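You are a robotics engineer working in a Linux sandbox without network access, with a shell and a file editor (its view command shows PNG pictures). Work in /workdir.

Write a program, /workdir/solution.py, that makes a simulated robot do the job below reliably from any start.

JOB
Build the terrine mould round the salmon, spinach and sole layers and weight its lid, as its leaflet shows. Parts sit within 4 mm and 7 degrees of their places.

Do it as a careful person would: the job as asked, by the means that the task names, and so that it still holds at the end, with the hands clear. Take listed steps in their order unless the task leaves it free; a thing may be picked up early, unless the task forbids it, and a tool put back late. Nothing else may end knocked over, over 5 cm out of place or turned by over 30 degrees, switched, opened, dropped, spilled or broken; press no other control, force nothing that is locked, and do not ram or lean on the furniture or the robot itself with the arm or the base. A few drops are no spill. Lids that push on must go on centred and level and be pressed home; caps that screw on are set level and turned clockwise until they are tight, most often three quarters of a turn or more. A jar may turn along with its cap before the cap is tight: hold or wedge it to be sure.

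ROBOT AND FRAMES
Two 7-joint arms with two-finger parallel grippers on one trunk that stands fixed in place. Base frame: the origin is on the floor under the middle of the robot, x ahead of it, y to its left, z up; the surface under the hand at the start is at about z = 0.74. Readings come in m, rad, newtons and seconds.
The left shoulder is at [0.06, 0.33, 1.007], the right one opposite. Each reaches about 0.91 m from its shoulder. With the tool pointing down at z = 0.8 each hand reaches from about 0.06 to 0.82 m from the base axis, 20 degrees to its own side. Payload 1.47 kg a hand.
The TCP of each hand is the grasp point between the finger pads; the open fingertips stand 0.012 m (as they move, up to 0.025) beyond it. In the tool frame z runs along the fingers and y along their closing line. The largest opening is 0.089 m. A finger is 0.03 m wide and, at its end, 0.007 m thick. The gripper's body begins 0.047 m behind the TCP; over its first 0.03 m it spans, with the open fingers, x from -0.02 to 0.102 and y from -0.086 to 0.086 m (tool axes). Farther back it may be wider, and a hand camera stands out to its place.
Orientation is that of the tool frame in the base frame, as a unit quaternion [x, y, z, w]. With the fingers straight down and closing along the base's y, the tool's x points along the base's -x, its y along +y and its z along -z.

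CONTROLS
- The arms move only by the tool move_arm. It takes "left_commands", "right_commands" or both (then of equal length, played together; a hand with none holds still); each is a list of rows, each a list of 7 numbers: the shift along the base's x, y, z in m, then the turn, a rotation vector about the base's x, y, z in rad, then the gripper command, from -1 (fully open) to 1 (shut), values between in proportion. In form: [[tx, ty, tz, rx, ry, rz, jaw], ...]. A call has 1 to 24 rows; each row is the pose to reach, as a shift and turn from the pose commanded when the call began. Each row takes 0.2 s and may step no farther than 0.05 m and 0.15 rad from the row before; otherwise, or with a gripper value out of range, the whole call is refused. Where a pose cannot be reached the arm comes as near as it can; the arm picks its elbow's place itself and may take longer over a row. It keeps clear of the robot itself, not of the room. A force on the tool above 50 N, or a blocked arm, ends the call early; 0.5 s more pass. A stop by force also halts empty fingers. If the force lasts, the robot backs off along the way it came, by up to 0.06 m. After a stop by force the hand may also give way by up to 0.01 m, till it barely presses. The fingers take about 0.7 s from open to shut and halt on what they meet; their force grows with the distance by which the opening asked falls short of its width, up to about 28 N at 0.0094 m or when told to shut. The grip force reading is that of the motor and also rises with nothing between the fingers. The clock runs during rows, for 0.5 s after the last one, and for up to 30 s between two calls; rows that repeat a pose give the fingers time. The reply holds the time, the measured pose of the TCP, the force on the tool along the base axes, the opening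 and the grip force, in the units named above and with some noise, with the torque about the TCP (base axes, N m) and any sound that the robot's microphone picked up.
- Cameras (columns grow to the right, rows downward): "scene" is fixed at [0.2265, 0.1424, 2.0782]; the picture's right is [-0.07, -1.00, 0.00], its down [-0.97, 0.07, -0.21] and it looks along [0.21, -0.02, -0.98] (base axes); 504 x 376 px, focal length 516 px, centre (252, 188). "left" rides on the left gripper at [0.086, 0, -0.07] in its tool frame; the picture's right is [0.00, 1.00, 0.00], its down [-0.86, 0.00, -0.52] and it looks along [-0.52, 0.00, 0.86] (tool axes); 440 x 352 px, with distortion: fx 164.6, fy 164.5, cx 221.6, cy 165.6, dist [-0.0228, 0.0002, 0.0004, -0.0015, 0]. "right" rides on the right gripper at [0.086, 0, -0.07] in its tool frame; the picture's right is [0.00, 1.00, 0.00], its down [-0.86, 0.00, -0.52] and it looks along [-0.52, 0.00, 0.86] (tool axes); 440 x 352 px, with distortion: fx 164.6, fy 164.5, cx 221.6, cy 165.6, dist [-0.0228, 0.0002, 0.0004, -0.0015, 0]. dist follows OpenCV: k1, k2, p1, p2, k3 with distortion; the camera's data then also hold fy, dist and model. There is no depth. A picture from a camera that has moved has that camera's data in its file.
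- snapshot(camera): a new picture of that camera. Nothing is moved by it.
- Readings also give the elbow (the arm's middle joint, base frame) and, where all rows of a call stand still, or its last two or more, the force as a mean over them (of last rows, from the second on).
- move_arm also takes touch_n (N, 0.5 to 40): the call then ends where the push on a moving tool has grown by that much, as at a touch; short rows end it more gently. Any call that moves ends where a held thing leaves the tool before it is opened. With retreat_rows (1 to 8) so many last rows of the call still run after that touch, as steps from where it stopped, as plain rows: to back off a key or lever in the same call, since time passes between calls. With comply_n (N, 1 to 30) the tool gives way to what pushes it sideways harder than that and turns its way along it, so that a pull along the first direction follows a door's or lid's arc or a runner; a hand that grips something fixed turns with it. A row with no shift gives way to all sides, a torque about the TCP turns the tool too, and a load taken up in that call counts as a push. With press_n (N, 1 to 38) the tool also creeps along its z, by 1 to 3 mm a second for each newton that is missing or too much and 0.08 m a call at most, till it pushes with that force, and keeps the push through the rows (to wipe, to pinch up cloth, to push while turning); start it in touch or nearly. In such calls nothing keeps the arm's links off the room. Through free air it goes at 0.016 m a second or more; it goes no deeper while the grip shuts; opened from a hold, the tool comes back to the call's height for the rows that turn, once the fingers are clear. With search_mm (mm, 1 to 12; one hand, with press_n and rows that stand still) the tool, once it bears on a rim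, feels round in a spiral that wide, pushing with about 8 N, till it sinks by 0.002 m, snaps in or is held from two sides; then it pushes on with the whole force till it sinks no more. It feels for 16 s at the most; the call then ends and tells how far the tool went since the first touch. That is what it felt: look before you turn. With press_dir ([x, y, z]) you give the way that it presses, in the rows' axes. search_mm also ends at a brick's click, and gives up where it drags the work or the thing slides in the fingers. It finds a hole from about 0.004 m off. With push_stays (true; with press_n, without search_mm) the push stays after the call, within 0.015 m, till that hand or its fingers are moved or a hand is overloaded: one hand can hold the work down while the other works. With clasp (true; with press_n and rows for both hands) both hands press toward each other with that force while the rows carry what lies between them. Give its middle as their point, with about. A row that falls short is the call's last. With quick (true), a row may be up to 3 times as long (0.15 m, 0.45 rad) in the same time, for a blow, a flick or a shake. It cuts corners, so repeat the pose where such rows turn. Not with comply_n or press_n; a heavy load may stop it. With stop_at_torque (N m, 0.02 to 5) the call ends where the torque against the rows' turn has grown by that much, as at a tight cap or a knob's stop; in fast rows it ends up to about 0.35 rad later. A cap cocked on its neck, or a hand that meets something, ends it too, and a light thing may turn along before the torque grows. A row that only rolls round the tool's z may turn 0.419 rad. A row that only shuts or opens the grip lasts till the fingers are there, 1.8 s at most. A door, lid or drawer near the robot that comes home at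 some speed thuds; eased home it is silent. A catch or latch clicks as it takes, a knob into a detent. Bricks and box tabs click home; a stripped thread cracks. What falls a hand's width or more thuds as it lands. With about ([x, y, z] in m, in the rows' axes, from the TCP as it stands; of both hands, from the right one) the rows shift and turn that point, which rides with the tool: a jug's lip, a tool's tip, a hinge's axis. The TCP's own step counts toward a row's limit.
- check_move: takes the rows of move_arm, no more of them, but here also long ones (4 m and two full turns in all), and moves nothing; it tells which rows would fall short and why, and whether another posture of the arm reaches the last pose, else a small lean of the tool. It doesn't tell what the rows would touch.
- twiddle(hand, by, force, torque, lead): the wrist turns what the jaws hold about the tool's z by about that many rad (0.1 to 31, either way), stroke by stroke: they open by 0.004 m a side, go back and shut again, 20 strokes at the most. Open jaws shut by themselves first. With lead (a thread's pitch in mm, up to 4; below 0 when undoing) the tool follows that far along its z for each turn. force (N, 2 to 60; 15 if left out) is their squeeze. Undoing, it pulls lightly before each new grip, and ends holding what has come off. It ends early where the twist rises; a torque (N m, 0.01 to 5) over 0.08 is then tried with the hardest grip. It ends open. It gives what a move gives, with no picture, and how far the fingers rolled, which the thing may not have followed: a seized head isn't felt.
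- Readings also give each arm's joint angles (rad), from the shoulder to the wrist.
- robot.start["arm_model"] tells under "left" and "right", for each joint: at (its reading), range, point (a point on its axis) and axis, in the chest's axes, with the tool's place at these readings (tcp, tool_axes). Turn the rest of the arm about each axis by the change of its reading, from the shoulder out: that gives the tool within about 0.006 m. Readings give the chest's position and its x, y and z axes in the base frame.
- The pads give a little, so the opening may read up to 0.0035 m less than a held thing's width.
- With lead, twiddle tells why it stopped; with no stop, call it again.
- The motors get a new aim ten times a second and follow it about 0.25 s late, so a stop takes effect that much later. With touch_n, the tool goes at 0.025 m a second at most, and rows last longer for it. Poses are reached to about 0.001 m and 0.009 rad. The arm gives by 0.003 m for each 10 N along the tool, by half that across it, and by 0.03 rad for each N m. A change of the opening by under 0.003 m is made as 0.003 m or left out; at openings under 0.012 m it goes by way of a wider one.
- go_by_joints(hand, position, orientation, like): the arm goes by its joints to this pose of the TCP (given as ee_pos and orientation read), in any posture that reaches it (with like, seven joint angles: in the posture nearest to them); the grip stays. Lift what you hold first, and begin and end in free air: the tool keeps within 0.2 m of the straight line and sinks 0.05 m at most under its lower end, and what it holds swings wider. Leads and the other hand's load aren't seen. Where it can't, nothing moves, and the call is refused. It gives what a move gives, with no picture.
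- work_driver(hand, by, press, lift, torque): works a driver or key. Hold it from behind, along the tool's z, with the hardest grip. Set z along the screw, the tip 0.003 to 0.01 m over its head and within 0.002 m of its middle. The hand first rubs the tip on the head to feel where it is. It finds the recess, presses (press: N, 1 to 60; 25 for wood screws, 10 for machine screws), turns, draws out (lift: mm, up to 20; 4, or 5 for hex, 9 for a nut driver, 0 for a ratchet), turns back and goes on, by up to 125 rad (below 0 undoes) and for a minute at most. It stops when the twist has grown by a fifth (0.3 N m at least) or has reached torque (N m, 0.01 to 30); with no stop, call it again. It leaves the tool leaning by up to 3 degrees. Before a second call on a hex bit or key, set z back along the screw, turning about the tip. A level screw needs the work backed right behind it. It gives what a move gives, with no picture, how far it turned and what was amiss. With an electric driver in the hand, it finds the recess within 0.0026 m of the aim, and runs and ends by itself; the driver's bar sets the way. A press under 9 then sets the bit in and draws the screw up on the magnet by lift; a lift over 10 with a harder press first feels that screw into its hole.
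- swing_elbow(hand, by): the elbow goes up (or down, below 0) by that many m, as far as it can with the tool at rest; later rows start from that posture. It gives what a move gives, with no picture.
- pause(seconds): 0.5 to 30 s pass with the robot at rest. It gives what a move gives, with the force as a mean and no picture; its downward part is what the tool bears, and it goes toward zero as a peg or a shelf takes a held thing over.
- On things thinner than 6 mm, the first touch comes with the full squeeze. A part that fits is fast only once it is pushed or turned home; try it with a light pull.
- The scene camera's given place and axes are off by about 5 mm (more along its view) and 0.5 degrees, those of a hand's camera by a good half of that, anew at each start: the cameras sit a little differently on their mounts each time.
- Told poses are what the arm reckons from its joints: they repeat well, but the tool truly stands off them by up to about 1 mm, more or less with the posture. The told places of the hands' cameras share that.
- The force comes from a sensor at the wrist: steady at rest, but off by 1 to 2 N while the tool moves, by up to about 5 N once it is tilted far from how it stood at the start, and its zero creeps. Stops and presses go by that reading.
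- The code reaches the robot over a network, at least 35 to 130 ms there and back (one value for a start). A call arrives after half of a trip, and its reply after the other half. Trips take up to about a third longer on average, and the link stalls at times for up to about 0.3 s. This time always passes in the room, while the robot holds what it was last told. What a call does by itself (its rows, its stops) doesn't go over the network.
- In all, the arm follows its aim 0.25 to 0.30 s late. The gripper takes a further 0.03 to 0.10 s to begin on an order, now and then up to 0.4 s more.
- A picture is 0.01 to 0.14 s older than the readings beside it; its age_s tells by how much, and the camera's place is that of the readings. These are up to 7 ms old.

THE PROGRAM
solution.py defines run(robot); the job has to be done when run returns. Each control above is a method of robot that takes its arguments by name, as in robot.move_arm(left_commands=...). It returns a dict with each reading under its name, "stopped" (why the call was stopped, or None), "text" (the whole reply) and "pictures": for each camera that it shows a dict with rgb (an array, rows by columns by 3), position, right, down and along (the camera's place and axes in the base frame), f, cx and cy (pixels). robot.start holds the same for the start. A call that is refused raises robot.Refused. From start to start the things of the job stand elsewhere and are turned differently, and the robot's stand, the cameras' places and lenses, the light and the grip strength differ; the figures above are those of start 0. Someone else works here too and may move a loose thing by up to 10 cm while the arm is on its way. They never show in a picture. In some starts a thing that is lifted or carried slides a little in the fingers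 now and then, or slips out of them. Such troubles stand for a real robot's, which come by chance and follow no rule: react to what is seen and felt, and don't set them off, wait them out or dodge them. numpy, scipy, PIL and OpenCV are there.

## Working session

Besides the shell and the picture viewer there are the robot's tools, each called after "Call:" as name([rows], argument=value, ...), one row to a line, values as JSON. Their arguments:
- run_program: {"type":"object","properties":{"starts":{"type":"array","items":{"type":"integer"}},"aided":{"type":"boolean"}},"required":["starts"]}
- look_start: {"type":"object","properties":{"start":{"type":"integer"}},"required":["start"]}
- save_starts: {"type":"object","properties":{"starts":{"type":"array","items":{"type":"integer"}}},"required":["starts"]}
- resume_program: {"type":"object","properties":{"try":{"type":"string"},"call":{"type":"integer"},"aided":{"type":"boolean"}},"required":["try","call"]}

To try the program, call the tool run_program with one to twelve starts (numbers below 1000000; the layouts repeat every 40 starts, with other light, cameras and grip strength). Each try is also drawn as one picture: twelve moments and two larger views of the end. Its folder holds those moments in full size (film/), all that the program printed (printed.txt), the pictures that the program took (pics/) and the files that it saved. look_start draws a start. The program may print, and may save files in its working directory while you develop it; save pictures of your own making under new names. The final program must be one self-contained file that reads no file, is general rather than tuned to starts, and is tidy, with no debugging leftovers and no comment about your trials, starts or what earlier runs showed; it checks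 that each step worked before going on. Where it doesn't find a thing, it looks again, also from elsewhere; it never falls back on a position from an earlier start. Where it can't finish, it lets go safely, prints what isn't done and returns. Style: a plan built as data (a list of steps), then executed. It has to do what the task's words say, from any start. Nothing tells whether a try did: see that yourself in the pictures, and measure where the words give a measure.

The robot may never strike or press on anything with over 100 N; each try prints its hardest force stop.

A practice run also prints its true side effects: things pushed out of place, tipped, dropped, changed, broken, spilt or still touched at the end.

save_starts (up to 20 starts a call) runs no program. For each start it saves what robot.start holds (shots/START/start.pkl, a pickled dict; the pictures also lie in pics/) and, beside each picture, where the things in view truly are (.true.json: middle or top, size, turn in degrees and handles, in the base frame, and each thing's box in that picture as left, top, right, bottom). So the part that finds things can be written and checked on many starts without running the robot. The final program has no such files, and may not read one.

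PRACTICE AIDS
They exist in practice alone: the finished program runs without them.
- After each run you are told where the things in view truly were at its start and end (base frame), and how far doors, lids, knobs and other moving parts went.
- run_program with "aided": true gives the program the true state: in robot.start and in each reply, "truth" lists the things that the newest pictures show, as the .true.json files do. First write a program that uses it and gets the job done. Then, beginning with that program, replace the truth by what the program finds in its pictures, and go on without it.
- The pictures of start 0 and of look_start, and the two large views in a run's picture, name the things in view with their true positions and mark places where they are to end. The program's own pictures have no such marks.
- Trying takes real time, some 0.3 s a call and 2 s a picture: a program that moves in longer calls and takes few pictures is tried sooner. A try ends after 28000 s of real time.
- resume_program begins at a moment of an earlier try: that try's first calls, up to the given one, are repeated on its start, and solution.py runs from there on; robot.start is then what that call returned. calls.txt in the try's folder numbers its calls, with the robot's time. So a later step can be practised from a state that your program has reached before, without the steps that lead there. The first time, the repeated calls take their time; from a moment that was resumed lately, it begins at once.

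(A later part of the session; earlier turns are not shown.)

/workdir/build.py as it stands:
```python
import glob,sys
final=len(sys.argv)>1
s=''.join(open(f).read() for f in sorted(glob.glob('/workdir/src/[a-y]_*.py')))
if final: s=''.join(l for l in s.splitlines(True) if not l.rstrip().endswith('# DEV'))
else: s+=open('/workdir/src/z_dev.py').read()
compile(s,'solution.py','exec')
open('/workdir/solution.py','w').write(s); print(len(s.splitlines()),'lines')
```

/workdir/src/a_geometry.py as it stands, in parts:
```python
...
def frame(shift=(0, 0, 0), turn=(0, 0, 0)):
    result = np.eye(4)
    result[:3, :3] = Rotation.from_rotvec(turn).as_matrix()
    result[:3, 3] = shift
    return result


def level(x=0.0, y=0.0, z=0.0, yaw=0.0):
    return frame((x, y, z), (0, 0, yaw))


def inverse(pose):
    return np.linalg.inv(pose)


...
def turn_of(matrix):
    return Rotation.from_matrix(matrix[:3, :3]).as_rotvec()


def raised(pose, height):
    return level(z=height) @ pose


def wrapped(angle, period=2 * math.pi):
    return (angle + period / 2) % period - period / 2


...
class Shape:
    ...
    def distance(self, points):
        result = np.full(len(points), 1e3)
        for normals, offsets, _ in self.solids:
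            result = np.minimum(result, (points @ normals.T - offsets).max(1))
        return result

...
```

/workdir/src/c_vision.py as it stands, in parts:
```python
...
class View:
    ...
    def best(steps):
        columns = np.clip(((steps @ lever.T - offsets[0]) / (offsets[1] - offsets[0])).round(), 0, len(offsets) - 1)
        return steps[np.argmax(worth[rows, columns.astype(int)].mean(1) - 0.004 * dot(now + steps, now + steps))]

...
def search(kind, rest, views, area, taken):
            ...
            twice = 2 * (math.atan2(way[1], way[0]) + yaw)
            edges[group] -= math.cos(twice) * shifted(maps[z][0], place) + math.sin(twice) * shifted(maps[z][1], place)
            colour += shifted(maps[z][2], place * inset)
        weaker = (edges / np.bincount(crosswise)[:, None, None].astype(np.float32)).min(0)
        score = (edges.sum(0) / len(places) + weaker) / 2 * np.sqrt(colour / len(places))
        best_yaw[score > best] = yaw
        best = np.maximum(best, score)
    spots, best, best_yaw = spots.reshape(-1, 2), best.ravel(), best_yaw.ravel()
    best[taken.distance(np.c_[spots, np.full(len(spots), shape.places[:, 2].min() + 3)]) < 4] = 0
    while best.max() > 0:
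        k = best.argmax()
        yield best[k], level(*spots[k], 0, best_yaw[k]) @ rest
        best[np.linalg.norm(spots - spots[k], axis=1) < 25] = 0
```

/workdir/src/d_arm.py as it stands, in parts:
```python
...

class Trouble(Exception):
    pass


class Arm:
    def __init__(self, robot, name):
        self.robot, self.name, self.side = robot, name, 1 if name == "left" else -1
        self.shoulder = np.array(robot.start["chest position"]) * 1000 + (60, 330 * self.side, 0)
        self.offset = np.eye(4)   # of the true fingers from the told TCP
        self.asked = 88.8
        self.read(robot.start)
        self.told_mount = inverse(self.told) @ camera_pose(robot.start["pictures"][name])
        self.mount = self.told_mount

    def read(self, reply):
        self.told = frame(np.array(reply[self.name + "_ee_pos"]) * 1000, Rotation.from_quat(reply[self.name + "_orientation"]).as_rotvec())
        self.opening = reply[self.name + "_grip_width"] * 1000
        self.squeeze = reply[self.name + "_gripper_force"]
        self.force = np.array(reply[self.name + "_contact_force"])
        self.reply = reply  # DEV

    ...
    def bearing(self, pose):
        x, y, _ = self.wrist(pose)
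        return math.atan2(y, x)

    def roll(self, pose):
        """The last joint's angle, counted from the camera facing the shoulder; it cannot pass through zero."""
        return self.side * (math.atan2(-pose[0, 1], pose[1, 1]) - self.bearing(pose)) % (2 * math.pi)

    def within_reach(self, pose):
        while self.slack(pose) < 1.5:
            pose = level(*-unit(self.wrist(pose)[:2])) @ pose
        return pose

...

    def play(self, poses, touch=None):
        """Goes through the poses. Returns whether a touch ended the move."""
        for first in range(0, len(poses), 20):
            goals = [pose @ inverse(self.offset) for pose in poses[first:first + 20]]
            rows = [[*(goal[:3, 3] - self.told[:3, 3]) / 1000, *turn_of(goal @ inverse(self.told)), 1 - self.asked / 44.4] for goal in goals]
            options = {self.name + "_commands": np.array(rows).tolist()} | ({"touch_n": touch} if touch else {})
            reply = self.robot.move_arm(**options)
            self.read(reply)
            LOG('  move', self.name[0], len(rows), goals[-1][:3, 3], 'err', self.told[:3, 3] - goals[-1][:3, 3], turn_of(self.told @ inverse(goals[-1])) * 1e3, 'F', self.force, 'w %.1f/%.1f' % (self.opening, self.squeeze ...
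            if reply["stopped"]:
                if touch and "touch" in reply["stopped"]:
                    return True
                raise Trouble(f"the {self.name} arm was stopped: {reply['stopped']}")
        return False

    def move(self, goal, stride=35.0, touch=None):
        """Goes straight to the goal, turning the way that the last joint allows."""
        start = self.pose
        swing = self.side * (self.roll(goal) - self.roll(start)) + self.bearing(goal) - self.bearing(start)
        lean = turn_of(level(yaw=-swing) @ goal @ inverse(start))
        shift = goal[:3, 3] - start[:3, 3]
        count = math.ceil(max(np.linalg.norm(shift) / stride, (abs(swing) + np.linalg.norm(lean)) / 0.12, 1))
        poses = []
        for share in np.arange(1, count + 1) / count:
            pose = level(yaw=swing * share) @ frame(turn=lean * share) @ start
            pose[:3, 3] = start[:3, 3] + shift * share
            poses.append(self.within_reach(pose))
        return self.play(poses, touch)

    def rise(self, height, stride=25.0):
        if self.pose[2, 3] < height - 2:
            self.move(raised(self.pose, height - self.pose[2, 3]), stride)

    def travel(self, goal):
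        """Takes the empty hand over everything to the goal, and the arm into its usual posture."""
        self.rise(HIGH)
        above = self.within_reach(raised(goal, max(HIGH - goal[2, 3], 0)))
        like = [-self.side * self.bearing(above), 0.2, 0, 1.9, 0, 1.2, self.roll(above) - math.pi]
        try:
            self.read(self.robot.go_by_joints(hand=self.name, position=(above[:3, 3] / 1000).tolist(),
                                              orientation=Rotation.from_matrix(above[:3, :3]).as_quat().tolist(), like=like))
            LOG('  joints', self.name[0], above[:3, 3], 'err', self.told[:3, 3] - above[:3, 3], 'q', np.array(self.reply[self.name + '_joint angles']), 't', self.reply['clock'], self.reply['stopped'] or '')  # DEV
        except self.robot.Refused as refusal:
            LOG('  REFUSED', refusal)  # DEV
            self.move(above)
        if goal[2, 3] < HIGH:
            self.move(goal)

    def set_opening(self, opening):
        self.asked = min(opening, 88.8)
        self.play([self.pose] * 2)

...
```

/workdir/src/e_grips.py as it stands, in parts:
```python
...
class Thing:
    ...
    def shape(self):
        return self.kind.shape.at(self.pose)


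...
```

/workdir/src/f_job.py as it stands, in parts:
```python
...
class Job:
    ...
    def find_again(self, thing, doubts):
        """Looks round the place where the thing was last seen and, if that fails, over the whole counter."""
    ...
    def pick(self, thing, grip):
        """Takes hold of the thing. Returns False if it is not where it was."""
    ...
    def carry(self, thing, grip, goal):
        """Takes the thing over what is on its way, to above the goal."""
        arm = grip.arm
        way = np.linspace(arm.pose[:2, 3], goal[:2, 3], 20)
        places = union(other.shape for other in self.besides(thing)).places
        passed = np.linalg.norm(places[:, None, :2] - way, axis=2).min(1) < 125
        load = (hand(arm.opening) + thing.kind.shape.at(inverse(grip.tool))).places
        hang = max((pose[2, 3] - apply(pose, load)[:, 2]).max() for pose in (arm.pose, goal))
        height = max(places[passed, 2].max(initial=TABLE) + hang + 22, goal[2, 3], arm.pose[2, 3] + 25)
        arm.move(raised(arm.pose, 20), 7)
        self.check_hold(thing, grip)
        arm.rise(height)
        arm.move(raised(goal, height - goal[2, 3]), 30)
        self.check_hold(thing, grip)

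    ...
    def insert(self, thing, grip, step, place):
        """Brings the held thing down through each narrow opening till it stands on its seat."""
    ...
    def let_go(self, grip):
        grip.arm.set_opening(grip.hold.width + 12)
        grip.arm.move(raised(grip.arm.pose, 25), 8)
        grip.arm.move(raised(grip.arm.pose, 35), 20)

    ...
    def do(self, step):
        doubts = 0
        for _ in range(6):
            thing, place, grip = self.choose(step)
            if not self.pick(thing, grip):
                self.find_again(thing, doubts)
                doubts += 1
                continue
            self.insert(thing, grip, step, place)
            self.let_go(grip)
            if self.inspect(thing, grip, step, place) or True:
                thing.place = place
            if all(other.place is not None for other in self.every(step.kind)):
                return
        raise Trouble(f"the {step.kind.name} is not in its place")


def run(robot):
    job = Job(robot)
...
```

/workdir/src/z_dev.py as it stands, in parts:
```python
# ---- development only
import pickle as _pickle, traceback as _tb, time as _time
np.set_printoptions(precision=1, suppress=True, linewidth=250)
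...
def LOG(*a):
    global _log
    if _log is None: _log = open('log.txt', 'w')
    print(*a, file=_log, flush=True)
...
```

View /workdir/v/a.png

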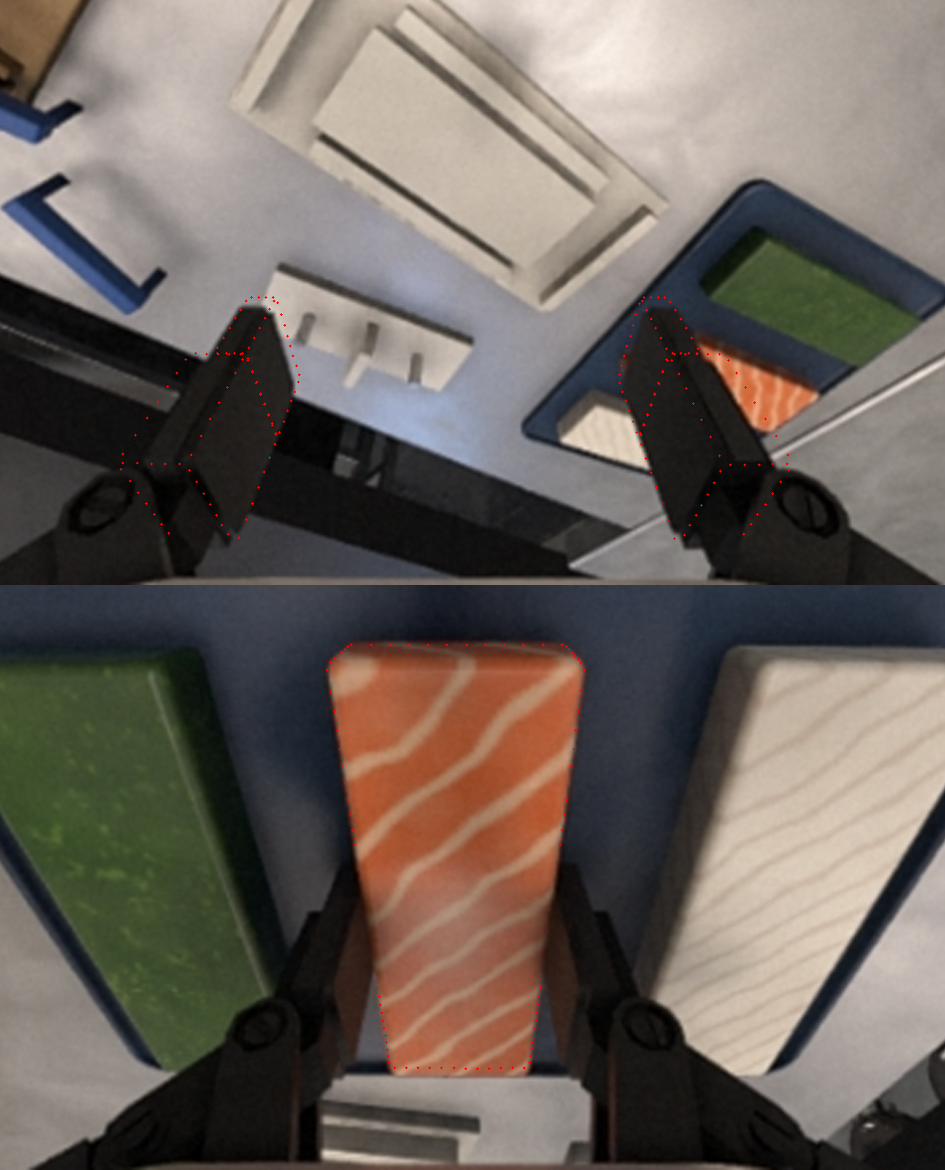

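```bash
cd /workdir && python3 - <<'E'
import re
p='src/d_arm.py'; s=open(p).read()
s=s.replace('''class Trouble(Exception):
    pass
''','''class Trouble(Exception):
    """A step went wrong in a way that another attempt may mend."""
''')
s=s.replace('''        self.read(robot.start)
        self.told_mount''','''        self.read(robot.start)
        self.aimed = self.told    # the pose commanded, which the rows of a call count from
        self.told_mount''')
a=s.index('    def play(self'); b=s.index('    def rise(')
s=s[:a]+'''    def play(self, poses, touch=None):
        """Goes through the poses. Returns whether a touch ended the move."""
        for first in range(0, len(poses), 20):
            start, goals = self.aimed, [pose @ inverse(self.offset) for pose in poses[first:first + 20]]
            rows = [[*(goal[:3, 3] - start[:3, 3]) / 1000, *turn_of(goal @ inverse(start)), 1 - self.asked / 44.4] for goal in goals]
            options = {self.name + "_commands": np.array(rows).tolist()} | ({"touch_n": touch} if touch else {})
            reply = self.robot.move_arm(**options)
            self.read(reply)
            LOG('  move', self.name[0], len(rows), goals[-1][:3, 3], 'err', self.told[:3, 3] - goals[-1][:3, 3], (turn_of(self.told @ inverse(goals[-1])) * 1e3).round().astype(int), 'F', self.force, 'w %.1f/%.1f' % (self.opening, self.squeeze), 't', reply['clock'], (reply['stopped'] or '')[:90].replace('the force on the tool changed by as much as was asked', 'TOUCH'), *re.findall('(?i)sound.*|heard.*|.*short.*', reply['text']))  # DEV
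            touched = "as much as was asked" in (reply["stopped"] or "")
            self.aimed = goals[-1]
            if touched:
                way = goals[-1][:3, 3] - start[:3, 3]
                self.aimed = between(start, goals[-1], (self.told[:3, 3] - start[:3, 3]) @ way / (way @ way + 1e-6))
            elif reply["stopped"] or np.linalg.norm(self.told[:3, 3] - self.aimed[:3, 3]) > 3:
                self.aimed = self.told
            if reply["stopped"] and not touched:
                raise Trouble(f"the {self.name} arm was stopped: {reply['stopped']}")
            if touched:
                return True
        return False

    def move(self, goal, stride=35.0, touch=None):
        """Goes straight to the goal, turning the way that the last joint allows."""
        start = self.aimed @ self.offset
        swing = self.side * (self.roll(goal) - self.roll(start)) + self.bearing(goal) - self.bearing(start)
        lean = turn_of(level(yaw=-swing) @ goal @ inverse(start))
        shift = goal[:3, 3] - start[:3, 3]
        count = math.ceil(max(np.linalg.norm(shift) / stride, (abs(swing) + np.linalg.norm(lean)) / 0.12, 1))
        poses = []
        for share in np.arange(1, count + 1) / count:
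            pose = level(yaw=swing * share) @ frame(turn=lean * share) @ start
            pose[:3, 3] = start[:3, 3] + shift * share
            poses.append(self.within_reach(pose))
        return self.play(poses, touch)

    def lift(self, height, stride):
        self.move(raised(self.aimed @ self.offset, height), stride)

'''+s[b:]
s=s.replace("self.move(raised(self.pose, height - self.pose[2, 3]), stride)","self.lift(height - self.pose[2, 3], stride)")
s=s.replace('''like=like))
''','''like=like))
            self.aimed = self.told
''')
s=s.replace("self.play([self.pose] * 2)","self.play([self.aimed @ self.offset] * 2)")
open(p,'w').write(s)
p='src/a_geometry.py'; s=open(p).read()
s=s.replace('''def wrapped(''','''def between(start, end, share):
    step = inverse(start) @ end
    return start @ frame(step[:3, 3] * share, turn_of(step) * share)


def wrapped(''')
open(p,'w').write(s)
p='src/c_vision.py'; s=open(p).read()
s=s.replace('''    best[taken.distance(np.c_[spots, np.full(len(spots), shape.places[:, 2].min() + 3)]) < 4] = 0
''','''    for z in np.linspace(shape.places[:, 2].min() + 3, shape.places[:, 2].max() - 3, 3):
        best[taken.distance(np.c_[spots, np.full(len(spots), z)]) < 2] = 0
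''')
open(p,'w').write(s)
p='src/f_job.py'; s=open(p).read()
s=s.replace("arm.move(raised(arm.pose, 20), 7)","arm.lift(20, 7)")
s=s.replace("grip.arm.move(raised(grip.arm.pose, 25), 8)","grip.arm.lift(25, 8)").replace("grip.arm.move(raised(grip.arm.pose, 35), 20)","grip.arm.lift(35, 20)")
s=s.replace('''            if not self.pick(thing, grip):
                self.find_again(thing, doubts)
                doubts += 1
                continue
            self.insert(thing, grip, step, place)
            self.let_go(grip)
''','''            try:
                if not self.pick(thing, grip):
                    raise Trouble("not there")
                self.insert(thing, grip, step, place)
            except Trouble as trouble:
                LOG('TROUBLE', trouble)  # DEV
                if "go in" in str(trouble):
                    raise
                self.let_go(grip)
                self.find_again(thing, doubts)
                doubts += 1
                continue
            self.let_go(grip)
''')
open(p,'w').write(s)
p='src/z_dev.py'; s=open(p).read()
s=s.replace("import pickle as _pickle,","import re, pickle as _pickle,")
open(p,'w').write(s)
E
python3 build.py; python3 -c "
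import pickle
st=pickle.load(open('shots/0/start.pkl','rb')); print(st.keys()); print(st.get('text'))" | cut -c1-1500
```

```text
1012 lines
dict_keys(['stopped', 'text', 'clock', 'left_ee_pos', 'left_orientation', 'left_contact_force', 'left_moment', 'left_grip_width', 'left_gripper_force', 'left_joint angles', 'left_elbow', 'right_ee_pos', 'right_orientation', 'right_contact_force', 'right_moment', 'right_grip_width', 'right_gripper_force', 'right_joint angles', 'right_elbow', 'chest position', 'chest axes', 'pictures', 'arm_model'])
clock: 0.0
left_ee_pos: [0.4683, 0.2735, 0.9845]
left_orientation: [-0.001, 1.0, 0.002, 0.0]
left_contact_force: [0.0, 0.0, 0.0]
left_moment: [0.0, 0.0, 0.0]
left_grip_width: 0.0888
left_gripper_force: 0.0
left_joint angles: [1.372, -0.476, -1.07, 2.183, -0.445, 1.234, -2.632]
left_elbow: [0.0831, 0.449, 1.2789]
right_ee_pos: [0.4466, -0.121, 1.0235]
right_orientation: [0.0, 1.0, 0.0, 0.0]
right_contact_force: [0.0, 0.0, 0.0]
right_moment: [0.0, 0.0, 0.0]
right_grip_width: 0.0888
right_gripper_force: 0.1
right_joint angles: [0.74, -0.134, -0.23, 2.021, -0.031, 1.251, -2.62]
right_elbow: [0.077, -0.3311, 1.3038]
chest position: [-0.0002, -0.0002, 1.0071]
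chest axes: [[1.0, 0.0, 0.0], [0.0, 1.0, 0.0], [0.0, 0.0, 1.0]]
```

Call:
run_program(starts=[0,9])

```text
start 0: the program ran to its end; ended at 373 s after 258 calls; force stops 0; side effects: mould side is still touched; picture: runs/010_start0/film.png
truly, at the start (base frame, m): mould base middle [0.581, 0.084, 0.749], turned -94.0 degrees; long wall middle [0.608, 0.348, 0.785], turned -102.0 degrees; end wall middle [0.57, 0.402, 0.785], turned -102.0 degrees; wall clamp middle [0.429, 0.221, 0.757], turned -28.0 degrees; long wall middle [0.655, 0.339, 0.785], turned -102.0 degrees; end wall middle [0.552, 0.314, 0.785], turned -102.0 degrees; wall clamp middle [0.493, 0.288, 0.761], turned 179.0 degrees; salmon layer middle [0.553, -0.154, 0.752], turned -82.0 degrees; spinach layer middle [0.63, -0.143, 0.752], turned -82.0 degrees; sole layer middle [0.476, -0.166, 0.752], turned -82.0 degrees; press lid middle [0.445, 0.064, 0.759], turned -83.0 degrees; press weight middle [0.689, 0.167, 0.755], turned -133.0 degrees; press weight middle [0.702, 0.099, 0.755], turned 13.0 degrees; draining rack middle [0.585, 0.353, 0.75], turned -102.0 degrees; fillet tray middle [0.553, -0.154, 0.744], turned -82.0 degrees; wire rack middle [0.456, 0.59, 0.755], turned -90.0 degrees
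truly, at the end (base frame, m): mould base middle [0.581, 0.084, 0.749], turned -94.0 degrees; long wall middle [0.553, 0.086, 0.785], turned 86.0 degrees; end wall middle [0.57, 0.402, 0.785], turned -102.0 degrees; wall clamp middle [0.429, 0.221, 0.757], turned -28.0 degrees; long wall middle [0.613, 0.082, 0.795], turned 87.0 degrees; end wall middle [0.552, 0.314, 0.785], turned -102.0 degrees; wall clamp middle [0.493, 0.288, 0.761], turned 179.0 degrees; salmon layer middle [0.581, 0.084, 0.766], turned -95.0 degrees; spinach layer middle [0.581, 0.084, 0.783], turned 85.0 degrees; sole layer middle [0.58, 0.084, 0.8], turned -95.0 degrees; press lid middle [0.445, 0.064, 0.759], turned -83.0 degrees; press weight middle [0.689, 0.167, 0.755], turned -133.0 degrees; press weight middle [0.702, 0.099, 0.755], turned 13.0 degrees; fillet tray middle [0.553, -0.154, 0.744], turned -82.0 degrees; fish terrine leaflet middle [0.888, 0.038, 0.873], turned -100.0 degrees; draining rack middle [0.585, 0.353, 0.75], turned -102.0 degrees
Not done: the long wall does not go in

start 9: the program ran to its end; ended at 538 s after 339 calls; force stops 0; side effects: none; picture: runs/010_start9/film.png
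truly, at the start (base frame, m): mould base middle [0.586, 0.025, 0.749], turned -90.0 degrees; long wall middle [0.541, 0.297, 0.785], turned -82.0 degrees; end wall middle [0.488, 0.335, 0.785], turned -82.0 degrees; wall clamp middle [0.711, 0.149, 0.757], turned 38.0 degrees; long wall middle [0.589, 0.303, 0.785], turned -82.0 degrees; end wall middle [0.5, 0.245, 0.785], turned -82.0 degrees; wall clamp middle [0.426, 0.12, 0.757], turned -148.0 degrees; salmon layer middle [0.545, -0.194, 0.752], turned -92.0 degrees; spinach layer middle [0.623, -0.196, 0.752], turned -92.0 degrees; sole layer middle [0.467, -0.192, 0.752], turned -92.0 degrees; press lid middle [0.445, -0.009, 0.759], turned 36.0 degrees; press weight middle [0.706, 0.055, 0.755], turned 165.0 degrees; press weight middle [0.759, -0.214, 0.755], turned -99.0 degrees; fillet tray middle [0.545, -0.194, 0.744], turned -92.0 degrees; draining rack middle [0.518, 0.293, 0.75], turned -82.0 degrees; strainer basket middle [0.731, -0.634, 0.781], turned -90.0 degrees
truly, at the end (base frame, m): mould base middle [0.586, 0.025, 0.749], turned -90.0 degrees; long wall middle [0.557, 0.025, 0.785], turned -90.0 degrees; end wall middle [0.585, -0.05, 0.785], turned -180.0 degrees; wall clamp middle [0.711, 0.149, 0.757], turned 38.0 degrees; long wall middle [0.615, 0.025, 0.785], turned 90.0 degrees; end wall middle [0.623, 0.203, 0.749], turned 178.0 degrees; wall clamp middle [0.426, 0.12, 0.757], turned -148.0 degrees; sole layer middle [0.586, 0.024, 0.8], turned -90.0 degrees; press lid middle [0.445, -0.009, 0.759], turned 36.0 degrees; press weight middle [0.706, 0.055, 0.755], turned 165.0 degrees; press weight middle [0.759, -0.214, 0.755], turned -99.0 degrees; fillet tray middle [0.545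, -0.194, 0.744], turned -92.0 degrees; wire rack middle [0.456, 0.54, 0.755], turned -90.0 degrees; draining rack middle [0.518, 0.293, 0.75], turned -82.0 degrees; wood chip cup middle [0.424, 0.687, 0.75], turned -90.0 degrees; drip plate middle [0.616, 0.545, 0.757], turned -90.0 degrees
Not done: no grip takes the end wall to its place
```

```bash
cd /workdir && grep -v '^  \(move\|joints\|look\|candidate\)' runs/010_start0/log.txt | cut -c1-170 | sed -n '13,200p' | grep -v '^sight' | sed 's/  */ /g'
```

```text
locate lid [445.7 65.8 740. ] 98 0.19

CHOOSE salmon layer [ 552.9 -153.2 744.7] [ 0. 0. 18.] left cost 0.1 tilt 0 depth 14.5
load salmon layer [-0.3 -0.1 -2.8] [-0. -1. 0.5] 0.88 [-0.4 -0.1 -1.7] [ -0. -24.3 0.1] 0.92
load salmon layer [-0.1 0.2 -0.3] [-0.1 -1.5 1.1] 0.5 [-0.4 0.1 -1.6] [ -0.1 -25. 0.8] 0.79
mould [580.5 84.8 739.8] [-0.8 0.3 -0.2] [ 1.3 -1. 1.9] 0.58
load salmon layer [-0.1 -0.3 -3.5] [0.1 0.9 0.3] 0.82 [-0.2 -0.3 -2. ] [ -0. -29.3 -0.1] 0.72
mould [580.7 84.8 740.5] [ 0. -0.2 0.7] [0. 0.4 0.7] 0.62
entry 0 (0, 0) True height -3.5
seat True height -3.5
mould [581. 84.8 740.4] [ 0. -0.3 -0.1] [-0. -0.4 0.8] 0.65
INSPECT salmon layer True [ 1.4 -0.7 -0.5 6.6]

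CHOOSE spinach layer [ 629.9 -142.2 744.5] [ 0. 0. 35.] right cost 2.5 tilt -10 depth 14.5
load spinach layer [0.2 0.1 0.3] [0.2 0.6 0.4] 0.52 [ 1.7 0.5 -0.9] [ 0.1 -9.8 -2.4] 0.82
load spinach layer [ 0.3 -0.4 0.5] [0. 3.5 0.6] 0.62 [ 2.4 0.6 -1.7] [ 0.2 -12.1 -2.2] 0.84
mould [581.6 85. 739.8] [ 0.2 -0.6 -0.6] [ 0.3 0.3 -5.9] 0.77
load spinach layer [ 0. 0.5 -2.6] [ 0.3 0.7 -3.1] 0.68 [ 2.5 0.6 -1.8] [ 0.3 -13.5 -1.5] 0.79
mould [581.5 84.8 739.7] [-0.3 0.1 -0.1] [ 0. -0.1 -2.7] 0.73
entry 0 (0, 0) True height -2.1
seat True height -2.1
mould [581.5 84.9 740.2] [0.1 0. 0.5] [-0.5 0.5 2.5] 0.77
INSPECT spinach layer True [ 2.7 -1.6 -0.2 0.6]

CHOOSE sole layer [ 476. -164.4 744.8] [ 0. 0. 52.] left cost 0.4 tilt -0 depth 14.5
load sole layer [0.1 0.7 0.4] [ 0.1 -1.3 -0.2] 0.51 [ 2.1 -0.1 -1.7] [ 0. -18.2 0.8] 0.89
load sole layer [0. 0.5 0.8] [ 0.1 -0.4 0.4] 0.46 [ 2.4 -0.5 -2.7] [ 0.1 -35.8 -0.4] 0.74
mould [580.9 85.7 740.1] [ 0.8 0.6 -0.2] [0.2 0. 4.3] 0.61
load sole layer [-0.2 -0.2 -4. ] [-0. -2.5 -0.5] 0.7 [ 2.4 -0.1 -2.6] [ 0.1 -34.6 1.1] 0.74
mould [580.8 85.7 740.2] [-0. 0.1 0.1] [-0. -0.3 -1.1] 0.65
entry 0 (0, 0) True height -3.3
seat True height -3.3
mould [581. 85.9 740.1] [ 0.2 -0.1 -0.1] [-0. 0.5 -1.2] 0.64
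INSPECT sole layer True [-0.3 1.2 -0. 9.8]

CHOOSE long wall [607.5 349. 748. ] [ 0. 29.1 8. ] left cost 1.1 tilt 0 depth 11
load long wall [0.9 0.2 1.5] [ 0.2 2.4 -0.7] 0.55 [ 1.9 0. -1. ] [ 0.2 -17.5 0.6] 0.63
load long wall [ 0.9 -0.1 1.2] [-0.6 -1.5 3.5] 0.63 [ 1.4 -0.1 -0.3] [ -0.4 -13.6 2.6] 0.67
mould [580.8 85. 740.3] [-0.9 0.1 0.3] [-0.2 -0. 2.1] 0.71
load long wall [0.7 0.4 1.4] [ 0.2 0.9 -1.4] 0.52 [1.6 0. 0.8] [-0.2 1.8 1.6] 0.63
mould [580.4 85.1 740. ] [ 0.1 0.4 -0.3] [ 0.3 0. -0. ] 0.66
entry 61 (0, 0) True height 61.5
load long wall [0.8 0.3 1.2] [ 0. -0.1 -1. ] 0.56 [ 1.1 -0.3 0.4] [-0.8 -3. 2.1] 0.63
mould [580.3 85.4 740.1] [0.3 0.1 0.1] [-0.2 0.2 1.3] 0.64
entry 61 (0, 0) False height 56.0
load long wall [ 0.8 -0.2 1.3] [-0.8 1.3 4. ] 0.59 [ 1.8 -0. -1.2] [-0.3 0.4 1.8] 0.64
mould [580.3 85.1 739.8] [-0.3 0. -0.3] [ 0.5 -0.5 1.1] 0.7
entry 10 (0, 0) True height 9.8
load long wall [ 0.8 -0.3 1.2] [-0.9 1.8 3.2] 0.58 [ 1.7 -0.1 0.2] [ 0.1 -2.1 1.5] 0.61
mould [580.4 85.2 739.7] [ 0.1 -0.1 -0.1] [ 0. -0.1 -0.6] 0.7
entry 10 (0, 0) True height 9.8
load long wall [ 0.8 -0.2 1.3] [-0.9 2. 3.2] 0.58 [ 1.7 -0.1 -0.9] [0. 3.4 2.1] 0.63
mould [580.7 84.9 739.8] [-0.3 -0.3 0.1] [-0. 0.1 0.3] 0.73
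entry 10 (0.7, 0) True height 10.7
load long wall [ 0.8 -0.2 1.3] [-0.9 1.4 3.6] 0.63 [ 1.7 -0.1 -0.9] [0.2 2.8 1.8] 0.67
mould [580.4 84.9 739.7] [ 0.1 0.3 -0.1] [-0.1 -0.2 -0. ] 0.69
entry 10 (-0.7, 0) True height 10.0
load long wall [ 0.8 -0.2 1.2] [-0.9 1.5 3.3] 0.6 [ 1.8 0. -0.8] [0. 4.1 1.5] 0.64
mould [580.6 85. 739.6] [ 0.1 -0.2 -0.1] [-0.1 0.1 -1.1] 0.7
entry 10 (0, 0.7) True height 8.6
load long wall [ 0.7 -0.2 1.3] [-0.9 1.9 3.3] 0.59 [ 1.6 -0.1 0.6] [-0.1 2.6 1.6] 0.62
mould [580.4 85.2 739.8] [0.2 0.2 0.1] [0.1 0. 2.2] 0.68
entry 10 (0, -0.7) True height 9.6
load long wall [ 0.7 -0.3 1.4] [-1. 1.8 3.5] 0.58 [ 1.7 -0. 0.4] [ 0. -0.8 1.4] 0.58
mould [580.3 85.2 739.7] [-0. 0. -0.1] [-0. -0.3 -1.3] 0.73
entry 10 (1.5, 0) True height 12.0
load long wall [ 0.7 -0.3 1.4] [-1. 1.1 3.3] 0.6 [ 1.9 -0.2 -0.8] [ -0. -15.5 2.1] 0.61
mould [580.3 85.1 739.7] [-0. 0. 0.1] [0.1 0.4 0.6] 0.7
entry 10 (-1.5, 0) False height 6.2
seat True height 2.2
mould [579.9 85.1 740.3] [-0. 0.4 0.6] [-0.1 -0.1 -5.7] 0.7
INSPECT long wall True [ 0.6 -1.3 -0.1 0.5]

CHOOSE long wall [654.4 339. 748. ] [ 0. -29.1 8. ] left cost 1.1 tilt 0 depth 11
load long wall [0.7 0.2 1.3] [ 0.1 1.8 -0.1] 0.48 [ 1.7 0. -0.8] [ 0.1 -17.1 0.6] 0.61
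load long wall [ 0.5 -0.3 1.5] [-0.7 -1. 3.2] 0.62 [ 1.6 -0.2 0.1] [ 0.1 -10.2 2.5] 0.71
mould [580.8 85. 741. ] [-0. -0.9 0.7] [-1.8 -0.2 8.4] 0.62
load long wall [ 0.6 -0.1 0.9] [-1. -0. 4.5] 0.61 [ 1.6 -0.1 -0.3] [ 0.1 -7.4 3.4] 0.68
mould [581.1 84.9 741. ] [-0.2 -0.3 0. ] [-0. 0. -0.9] 0.56
entry 61 (0, 0) False height 57.1
load long wall [0.5 0.4 1.4] [ 0.1 0.9 -1.8] 0.55 [ 1.5 -0.2 0. ] [ 0.6 -4.3 2. ] 0.69
mould [580.5 85.2 740.9] [ 0.3 0.7 -0.1] [ 0.2 -0.1 -5. ] 0.65
entry 10 (0, 0) True height 44.4
load long wall [0.5 0.5 1.6] [ 0.5 0. -1.7] 0.58 [1.1 0.1 0.2] [ 0.5 -7.5 0.6] 0.63
mould [580.3 84.9 740.9] [-0.2 0.1 -0. ] [ 0.2 0.2 -0.4] 0.61
entry 10 (0, 0) True height 43.9
load long wall [0.3 0.5 2.3] [ 0.8 -0.5 -2.1] 0.58 [1.3 0. 1.2] [ 0.3 -9. 1.4] 0.62
mould [580.6 85.1 740.6] [ 0.2 -0.2 -0.3] [-0.4 -0.7 4.4] 0.65
entry 10 (0.7, 0) True height 44.6
load long wall [0.5 0.5 2.1] [ 0.5 -0.5 -1.2] 0.55 [0.9 0.3 0.4] [ -0.5 -19.3 0.1] 0.6
mould [580.6 85.2 740.9] [ 0.1 -0.1 0.3] [0. 0.3 1.1] 0.62
entry 10 (-0.7, 0) True height 43.8
load long wall [0.1 0.5 3.3] [ 0.7 -0.7 -1.9] 0.53 [1.1 0.1 0.8] [ 0.1 -27.2 1.6] 0.67
mould [580.8 84.6 740.8] [-0.6 -0.2 -0.1] [0. 0.3 0.1] 0.64
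entry 10 (0, 0.7) True height 11.6
load long wall [ 0.1 -0.1 3.3] [-0.1 -0.6 3.9] 0.59 [1.2 0. 0.8] [ 0.5 -27. 1.9] 0.64
mould [580.5 84.8 740.8] [ 0.2 0.2 -0.1] [ 0.2 -0.3 -1.2] 0.58
entry 10 (0, -0.7) True height 11.4
load long wall [0.5 0.1 3. ] [-0.3 -1. 2.8] 0.52 [1.2 0. 1.2] [ 0.5 -20.1 2.2] 0.63
mould [580.7 84.6 740.7] [-0.1 -0.2 -0.1] [-0. 0.2 1. ] 0.58
entry 10 (1.5, 0) True height 10.7
load long wall [0.8 0. 2. ] [ 0.3 -0.2 1.6] 0.51 [1.2 0. 1.2] [ 0.8 -16.3 1.5] 0.62
mould [580.7 84.3 740.6] [-0.3 -0. -0.1] [-0. -0.9 -0.9] 0.61
entry 10 (-1.5, 0) True height 9.5
load long wall [ 0.4 -0.3 2.7] [-0.5 -1.5 1.8] 0.56 [ 1.2 -0. 0.5] [ 0.5 -17.1 1.5] 0.64
mould [579.4 84.5 739.5] [ 0.2 1.3 -1.1] [ 0.8 0.7 -2.3] 0.57
entry 10 (0, 1.4) True height 10.2
load long wall [ 0.8 -0. 2.4] [ 0.7 -0.6 1.1] 0.54 [1.1 0. 0.9] [ 0.6 -14.5 1.1] 0.61
mould [580.4 84.5 740.6] [ 0.1 -1. 1.1] [-0.2 -0.3 1.9] 0.56
entry 10 (0, -1.4) True height 12.2
TROUBLE the long wall does not go in
TROUBLE the long wall does not go in
cpu 53
```

```bash
cd /workdir && sed -n '/CHOOSE end wall/,$p' runs/010_start9/log.txt | cut -c1-200 | sed 's/  */ /g' | grep -v 'look' | tail -n +28 | head -90
```

```text
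locate end wall [570.4 144.9 748.1] 179 0.07
 joints l [380. 220. 985.] err [-0.1 -0.6 -0.3] q [ 0.6 -0.5 -0.3 2.4 -0.1 1.2 -2.5] t 385.7 
 joints l [550. 200. 985.] err [ 0.2 0.5 -0.8] q [ 0.3 0.1 -0.1 1.9 0. 1.2 -2.7] t 387.3 
 joints l [660. 150. 985.] err [ 0. -0.1 0.4] q [-0.1 0.3 0.5 1.8 -0.2 0.7 0.1] t 391.4 
 joints l [ 360. 460. 1000.] err [-0.1 -0.2 0.3] q [-0.2 -0.5 -0.1 2.4 -0.1 1.2 -2.5] t 395.2 
 joints r [ 380. -220. 985.] err [-0.4 0.4 -0.3] q [ 0.6 -0.5 -0.2 2.4 -0.1 1.2 -2.5] t 397.1 
 joints r [ 550. -200. 985.] err [ 0.3 0. -0.2] q [ 0.3 0.1 -0.1 1.9 0. 1.2 -2.6] t 398.9 
 joints r [ 660. -150. 985.] err [ 0. -0.5 -0.1] q [-0.1 0.3 0.5 1.8 -0.2 0.7 0.1] t 402.9 
 candidate end wall [360.2 -83.1 748. ] 0.29 0.19
 candidate end wall [ 334.9 -281.2 748. ] 0.29 0.19
 candidate end wall [853.3 52.4 748.1] 0.28 0.26
locate end wall [853.3 52.4 748.1] 153 0.07

CHOOSE end wall [488.8 335.8 748. ] [-74.5 0. 8. ] left cost 0.9 tilt 0 depth 11
 joints r [ 360. -460. 1000.] err [-0.5 0.1 -0.1] q [-0.2 -0.5 -0.1 2.4 -0.1 1.2 -2.5] t 409.6 
 move l 2 [ 359.9 459.8 1000.3] err [-0.1 0.1 -0.1] [0 0 0] F [-0.2 0.2 0. ] w 24.4/0.1 t 411.5 
 joints l [488.8 335.8 945. ] err [-0.1 -0.5 0.1] q [-0.1 -0.1 0.1 2.2 0. 1. 1.7] t 416.9 
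 move l 1 [488.8 335.8 910.5] err [-0.4 0.6 -0.3] [0 0 4] F [-0.4 0.1 -0.1] w 24.4/0.0 t 417.9 
sight end wall [488.2 334.4 748. ] [-0.5 -1.4 0. ] [ 0.2 0.2 -5.1] 0.86
 move l 4 [488.3 334.4 852.5] err [-0.4 0.6 -0.3] [-2 -2 10] F [-0.4 0.1 0.1] w 24.4/0.0 t 419.4 
sight end wall [487.4 334.8 748. ] [-0.9 0.4 -0. ] [-0.2 0.1 -2.7] 0.75
 move l 2 [487.5 334.8 848.5] err [0.3 0.3 0.2] [-1 -5 4] F [-0.1 -0.2 0. ] w 24.4/0.0 t 420.6 
 move l 4 [487.5 334.8 838.5] err [-0.2 0.1 0.3] [-1 -2 4] F [-0.3 0. 0. ] w 24.4/0.0 t 422.1 
 move l 2 [487.5 334.8 835.5] err [ 0.1 0.1 -0. ] [-1 -5 4] F [-0.4 -0.1 0.2] w 24.4/0.0 t 423.1 
 move l 2 [487.5 334.8 835.5] err [ 0. 0.1 -0. ] [-1 -5 4] F [-0.2 -0.1 0.3] w 4.0/25.5 t 424.6 
load end wall [-0. 0.8 -1.4] [ 1.7 0.3 -1.1] 0.89 [-0.1 0.8 0.8] [ 0.9 11.7 -0.6] 0.86
 move l 3 [487.5 334.8 855.5] err [0.6 0.4 0.1] [-1 -5 4] F [-0.2 0. -0.3] w 4.0/25.7 t 426.1 
 move l 4 [487.5 334.8 932.7] err [-0.6 0.1 -0.2] [ 1 -2 4] F [-0.2 0.1 -0.7] w 4.0/25.8 t 427.5 
 move l 15 [582.6 -49.3 932.7] err [ 0.5 0.4 -0.3] [-2 -1 7] F [-0.2 0.1 -0.5] w 4.0/25.7 t 431.1 
 move l 1 [582.6 -49.3 932.4] err [0.1 0.3 0.4] [-4 1 9] F [-0.2 0.1 -0.5] w 4.0/25.5 t 432.0 
load end wall [-0. 0.4 0.7] [ 1. 0.6 -0.1] 0.75 [-0.4 0.6 1. ] [ 0.7 7.2 -0.2] 0.79
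mould [583.3 24.5 741.1] [-0.7 -0.2 0.2] [0.9 0.2 4.2] 0.74
guide [ 1.1 -1.2 0.3 5.1] 0.79
guide [-0. -1.9 -0.9 4.8] 0.77
 move l 5 [584.5 -49.1 916. ] err [-0.3 0.3 -0.8] [-3 0 4] F [-0.3 0.1 -0.4] w 4.0/26.0 t 434.1 
load end wall [-0. 0.7 0.6] [ 2.2 0.3 -1. ] 0.83 [-0.3 0.9 0.9] [ 1. 7.2 -0.7] 0.93
mould [583.7 24.2 741.3] [-0.3 -0.4 0.2] [-0.8 0.3 0.2] 0.74
guide [ 1. -1.1 0.3 6.9] 0.81
guide [-0. -1.9 -0.8 4.1] 0.77
 move l 2 [584.7 -49.1 913.2] err [-0.4 -0.3 -0.2] [-4 1 3] F [-0.1 0.1 -0.3] w 4.0/25.3 t 436.1 
 move l 3 [584.7 -49.1 911.2] err [-0.3 0.7 0. ] [-6 1 3] F [-0.2 0.1 -0.3] w 4.0/26.2 t 437.4 
 move l 8 [584.7 -49.1 906.2] err [-0.3 0.3 0.4] [-6 -1 3] F [-0.2 -0.3 0.1] w 4.0/26.5 t 439.6 
entry 74 (0, 0) False height 70.4
 move l 20 [584.7 -49.2 847.9] err [ 0.6 -0.1 -0.5] [-4 -1 3] F [ 0.5 -0.3 -0.2] w 4.0/26.1 t 444.3 
 move l 3 [584.7 -49.2 839.2] err [ 0.4 -0.1 0.3] [-4 -7 3] F [1.9 0.1 0. ] w 4.0/25.9 t 445.5 
 move l 11 [584.7 -49.2 832.2] err [ 0.7 -0.2 3.2] [-4 -1 3] F [0.8 0.2 0.2] w 4.0/25.4 t 447.7 stopped in row 8 (left hand): TOUCH; the c
seat True height -0.8
 move l 2 [584.7 -49.2 835.4] err [-0.3 0.9 0.1] [-4 -1 3] F [-0.2 0.2 0.1] w 16.1/0.1 t 448.9 
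 move l 4 [584.7 -49.2 860.4] err [-0.3 0.4 0.1] [-6 -1 3] F [-0.2 0. -0.1] w 16.1/0.0 t 450.4 
 move l 2 [584.7 -49.2 895.4] err [-0.4 0.5 0.1] [-4 -1 3] F [-0.2 0.1 -0.2] w 16.1/0.0 t 451.4 
mould [583.7 24.1 740.5] [-0.1 0. -0.8] [-0. 0.6 -3.3] 0.67
sight end wall [584.6 -50. 748. ] [-0.9 0.4 0. ] [-0.1 -0.2 -5.4] 0.82
INSPECT end wall True [-1.3 -0.4 -0.5 1.5]

CHOOSE end wall [853.3 52.4 748.1] [74.5 0. 8. ] left cost 5.5 tilt 40 depth 11
 move l 2 [584.7 -49.2 895.4] err [-0.2 0.5 0.2] [-4 -1 3] F [-0.1 0.1 -0.1] w 24.0/0.0 t 453.2 
 move l 2 [584.7 -49.2 944.8] err [-0.3 -0. -0.1] [-6 -1 3] F [-0.2 0. -0.6] w 24.0/0.0 t 454.2 
 joints l [848.4 54.9 945. ] err [-0.2 -0.1 -0.1] q [ 0.2 1. 0.2 0.9 -0. 0.5 -0.2] t 456.0 
 move l 1 [848.4 54.9 914.5] err [ 0.7 0.2 -0.6] [ 4 -4 -2] F [ 0. -0.7 0.4] w 24.0/0.0 t 457.0 
sight end wall [846.7 50.4 748.1] [-6.7 -2. 0. ] [ 0.1 -0.3 -262.8] 0.32
TROUBLE not there
 move l 2 [848.4 54.9 914.5] err [-0.2 0.1 0.3] [ 4 -4 -2] F [ 0. -0.8 0.5] w 16.1/0.1 t 458.4 
 move l 4 [848.4 54.9 939.5] err [ 0.3 0.2 -0.2] [ 4 -2 -3] F [-0.1 -0.6 0.1] w 16.1/0.0 t 459.9 
 move l 2 [848.4 54.9 974.5] err [-0.2 -0.2 0.2] [ 4 -4 -2] F [ 0.1 -0.5 0.2] w 16.1/0.2 t 460.9 
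 move l 2 [848.4 54.9 974.5] err [-0.1 0. 0.3] [ 4 -4 -2] F [ 0. -0.7 0.2] w 88.9/0.2 t 462.5 
 joints l [685.9 111. 945. ] err [0.5 0.4 0.1] q [ 0.2 0.8 0.3 1. -0.2 1.4 -2.5] t 465.9 
 move l 16 [685.9 111. 945. ] err [-0. -0.1 0.4] [1 2 3] F [-0.1 0.5 0.1] w 88.9/0.1 t 469.9 
 move l 16 [686. 110.9 945. ] err [-0.2 -0.5 -0.1] [-6 0 -1] F [-0.4 0.3 0. ] w 88.9/0.2 t 473.8 
 candidate end wall [840.7 30.4 748.1] 0.28 0.27
 candidate end wall [882.8 4.7 748. ] 0.26 0.29
 candidate end wall [865.4 40.8 748.1] 0.23 0.23
locate end wall [882.8 4.7 748. ] 130 0.08
 joints l [380. 220. 985.] err [ 0.2 -0.5 0.1] q [ 0.6 -0.5 -0.3 2.4 -0.1 1.2 -2.5] t 479.3 
 joints l [550. 200. 985.] err [ 0.3 -0.7 0. ] q [ 0.3 0.1 -0.1 1.9 0. 1.2 -2.6] t 481.0 
 joints l [660. 150. 985.] err [ 0.6 -0.6 0.3] q [-0.1 0.3 0.5 1.8 -0.2 0.7 0.1] t 485.1 
 joints l [ 360. 460. 1000.] err [-0.2 -0.3 0.1] q [-0.2 -0.5 -0.1 2.4 -0.1 1.2 -2.5] t 488.9 
 joints r [ 380. -220. 985.] err [0.1 0.3 0.2] q [ 0.6 -0.5 -0.2 2.4 -0.1 1.2 -2.5] t 490.7 
 joints r [ 550. -200. 985.] err [ 0.5 -0.3 -0.3] q [ 0.3 0.1 -0.1 1.9 0. 1.2 -2.7] t 492.3 
 joints r [ 660. -150. 985.] err [ 0.4 -0.2 0.5] q [-0.1 0.3 0.5 1.8 -0.2 0.7 0.1] t 496.3 
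 candidate end wall [859.6 52.4 748.1] 0.31 0.28
 candidate end wall [ 335.1 -276.8 748. ] 0.3 0.23
 candidate end wall [841.2 29.1 748. ] 0.28 0.29
locate end wall [859.6 52.4 748.1] 153 0.09

CHOOSE end wall [859.6 52.4 748.1] [74.5 0. 8. ] left cost 5.8 tilt 40 depth 11
 joints r [ 360. -460. 1000.] err [-0.5 -0.1 0. ] q [-0.2 -0.5 -0.1 2.4 -0.1 1.2 -2.5] t 503.3 
 move l 2 [ 359.8 459.7 1000.1] err [0.2 0.1 0.1] [2 1 2] F [-0.5 -0.1 0.1] w 23.5/0.0 t 504.7 
 joints l [854.7 54.9 945. ] err [-0.4 -0.4 0.4] q [ 0.3 1. 0.1 0.9 0. 0.6 -0.2] t 508.1 
 move l 1 [854.7 54.9 914.5] err [-0.1 0.3 -0.4] [-7 -4 -1] F [-0.2 -0.7 0.1] w 23.5/0.2 t 509.1 
sight end wall [857.8 50.5 748.1] [-1.8 -1.9 0. ] [ 0.1 -0.1 -156.2] 0.5
```

```bash
cd /workdir && sed -n '/CHOOSE end wall/,$p' runs/010_start9/log.txt | cut -c1-250 | sed 's/  */ /g' | grep -v 'look' | head -20; grep -h 'TROUBLE\|INSPECT\|^entry\|^seat' runs/010_start9/log.txt | head -30| sed 's/  */ /g'
```

```text
CHOOSE end wall [499.6 246.4 748. ] [74.5 0. 8. ] left cost 0.9 tilt 0 depth 11
 move l 2 [611.8 25.7 908.4] err [-0.5 -0.3 0.3] [ -1 -2 -10] F [-0.3 0.1 -0.1] w 24.0/0.1 t 343.8 
 move l 2 [611.8 25.7 944.7] err [-0.7 -0.8 0.5] [ 0 -1 -10] F [-0.2 0. -0.3] w 24.0/0.1 t 344.9 
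 joints l [499.6 246.4 945. ] err [-0.6 0.5 -0.1] q [ 0.1 -0.1 0. 2.2 0. 1. 1.9] t 348.9 
 move l 1 [499.6 246.5 910.5] err [ 0.6 -0.9 0.6] [ 0 0 -1] F [-0.2 0.1 0. ] w 24.0/0.0 t 349.7 
sight end wall [498.7 245.6 748. ] [-0.9 -0.8 0. ] [ 0.1 -0.2 -17.5] 0.8
 move l 4 [498.7 245.6 852.5] err [ 0.9 -0.3 -0.4] [ 1 2 -1] F [0.1 0.2 0.5] w 24.0/0.1 t 351.3 
sight end wall [499. 245.5 748. ] [ 0.3 -0.1 -0. ] [-0.3 0.3 -6. ] 0.75
 move l 2 [499.1 245.5 848.5] err [ 0.2 -0.3 -0.3] [0 0 5] F [-0.3 0. 0. ] w 24.0/0.1 t 352.5 
 move l 4 [499.1 245.5 838.5] err [ 0.9 -0.4 0.2] [0 0 5] F [-0.3 0.1 0.3] w 24.0/0.1 t 353.9 
 move l 2 [499.1 245.5 835.5] err [ 0.6 -0.3 -0.1] [0 0 5] F [-0.3 0. 0.2] w 24.0/0.0 t 355.0 
 move l 2 [499.1 245.5 835.5] err [ 0.8 -0.3 -0. ] [0 0 1] F [0.1 0.1 0.1] w 4.0/25.7 t 356.2 
load end wall [-0. 0.7 -0.9] [ 1.7 0.9 -1.2] 0.77 [ 0.1 0.8 -1.1] [ 0.6 4.4 -0.8] 0.74
 move l 3 [499.1 245.5 855.5] err [ 0.1 -0.2 0.3] [3 0 1] F [-0.1 0. -0.5] w 4.0/25.4 t 357.6 
 move l 4 [499.1 245.5 932.4] err [-0.1 -0.4 0.3] [3 0 1] F [ 0.1 0. -0.4] w 4.0/25.8 t 359.1 
 move l 14 [583.1 99.7 932.7] err [-8.6 14.8 -0.1] [ 4 3 175] F [-0.2 0.3 0.2] w 0.0/22.5 t 362.1 stopped in row 13 (left hand): the held thing left the tool; the commanded pose is now the heard: thud
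TROUBLE the left arm was stopped: stopped in row 13 (left hand): the held thing left the tool; the commanded pose is now the measured one
 move l 2 [574.5 114.5 932.6] err [ 0. 0.1 -0.1] [ 0 -2 2] F [-0.3 0.3 0.1] w 16.1/0.2 t 363.8 
 move l 4 [574.5 114.5 957.6] err [-0.4 0.4 0.1] [-2 -2 2] F [-0.2 0. 0.1] w 16.1/0.1 t 365.2 
 move l 2 [574.5 114.5 992.6] err [ 0.1 -0.2 0.3] [ 0 -2 2] F [-0.2 0.1 -0.2] w 16.1/0.1 t 366.2 
entry 0 (0, 0) True height -0.9
seat True height -0.9
INSPECT salmon layer True [ 0.2 0.2 -0.2 0.7]
entry 0 (0, 0) False height -3.7
seat False height -3.4
INSPECT spinach layer True [-1.8 1.2 -0.7 7.8]
entry 0 (0, 0) True height -0.4
seat True height -0.4
INSPECT sole layer True [-0.9 2.4 -0.7 6. ]
TROUBLE the left arm was stopped: stopped in row 3 (left hand): the held thing left the tool; the commanded pose is now the measured one
entry 61 (0, 0) False height 57.3
entry 10 (0, 0) False height 7.3
seat True height 0.5
INSPECT long wall True [ 1.2 -1.5 0.2 3.6]
entry 61 (0, 0) False height 57.3
entry 10 (0, 0) True height 40.7
entry 10 (0, 0) True height 41.7
entry 10 (0.7, 0) True height 38.5
entry 10 (-0.7, 0) True height 25.5
entry 10 (0, 0.7) False height 7.4
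seat True height 5.4
INSPECT long wall True [-0.1 -1.8 -0.9 5.2]
TROUBLE the left arm was stopped: stopped in row 13 (left hand): the held thing left the tool; the commanded pose is now the measured one
entry 74 (0, 0) False height 70.4
seat True height -0.8
INSPECT end wall True [-1.3 -0.4 -0.5 1.5]
TROUBLE not there
TROUBLE not there
TROUBLE no grip takes the end wall to its place
```

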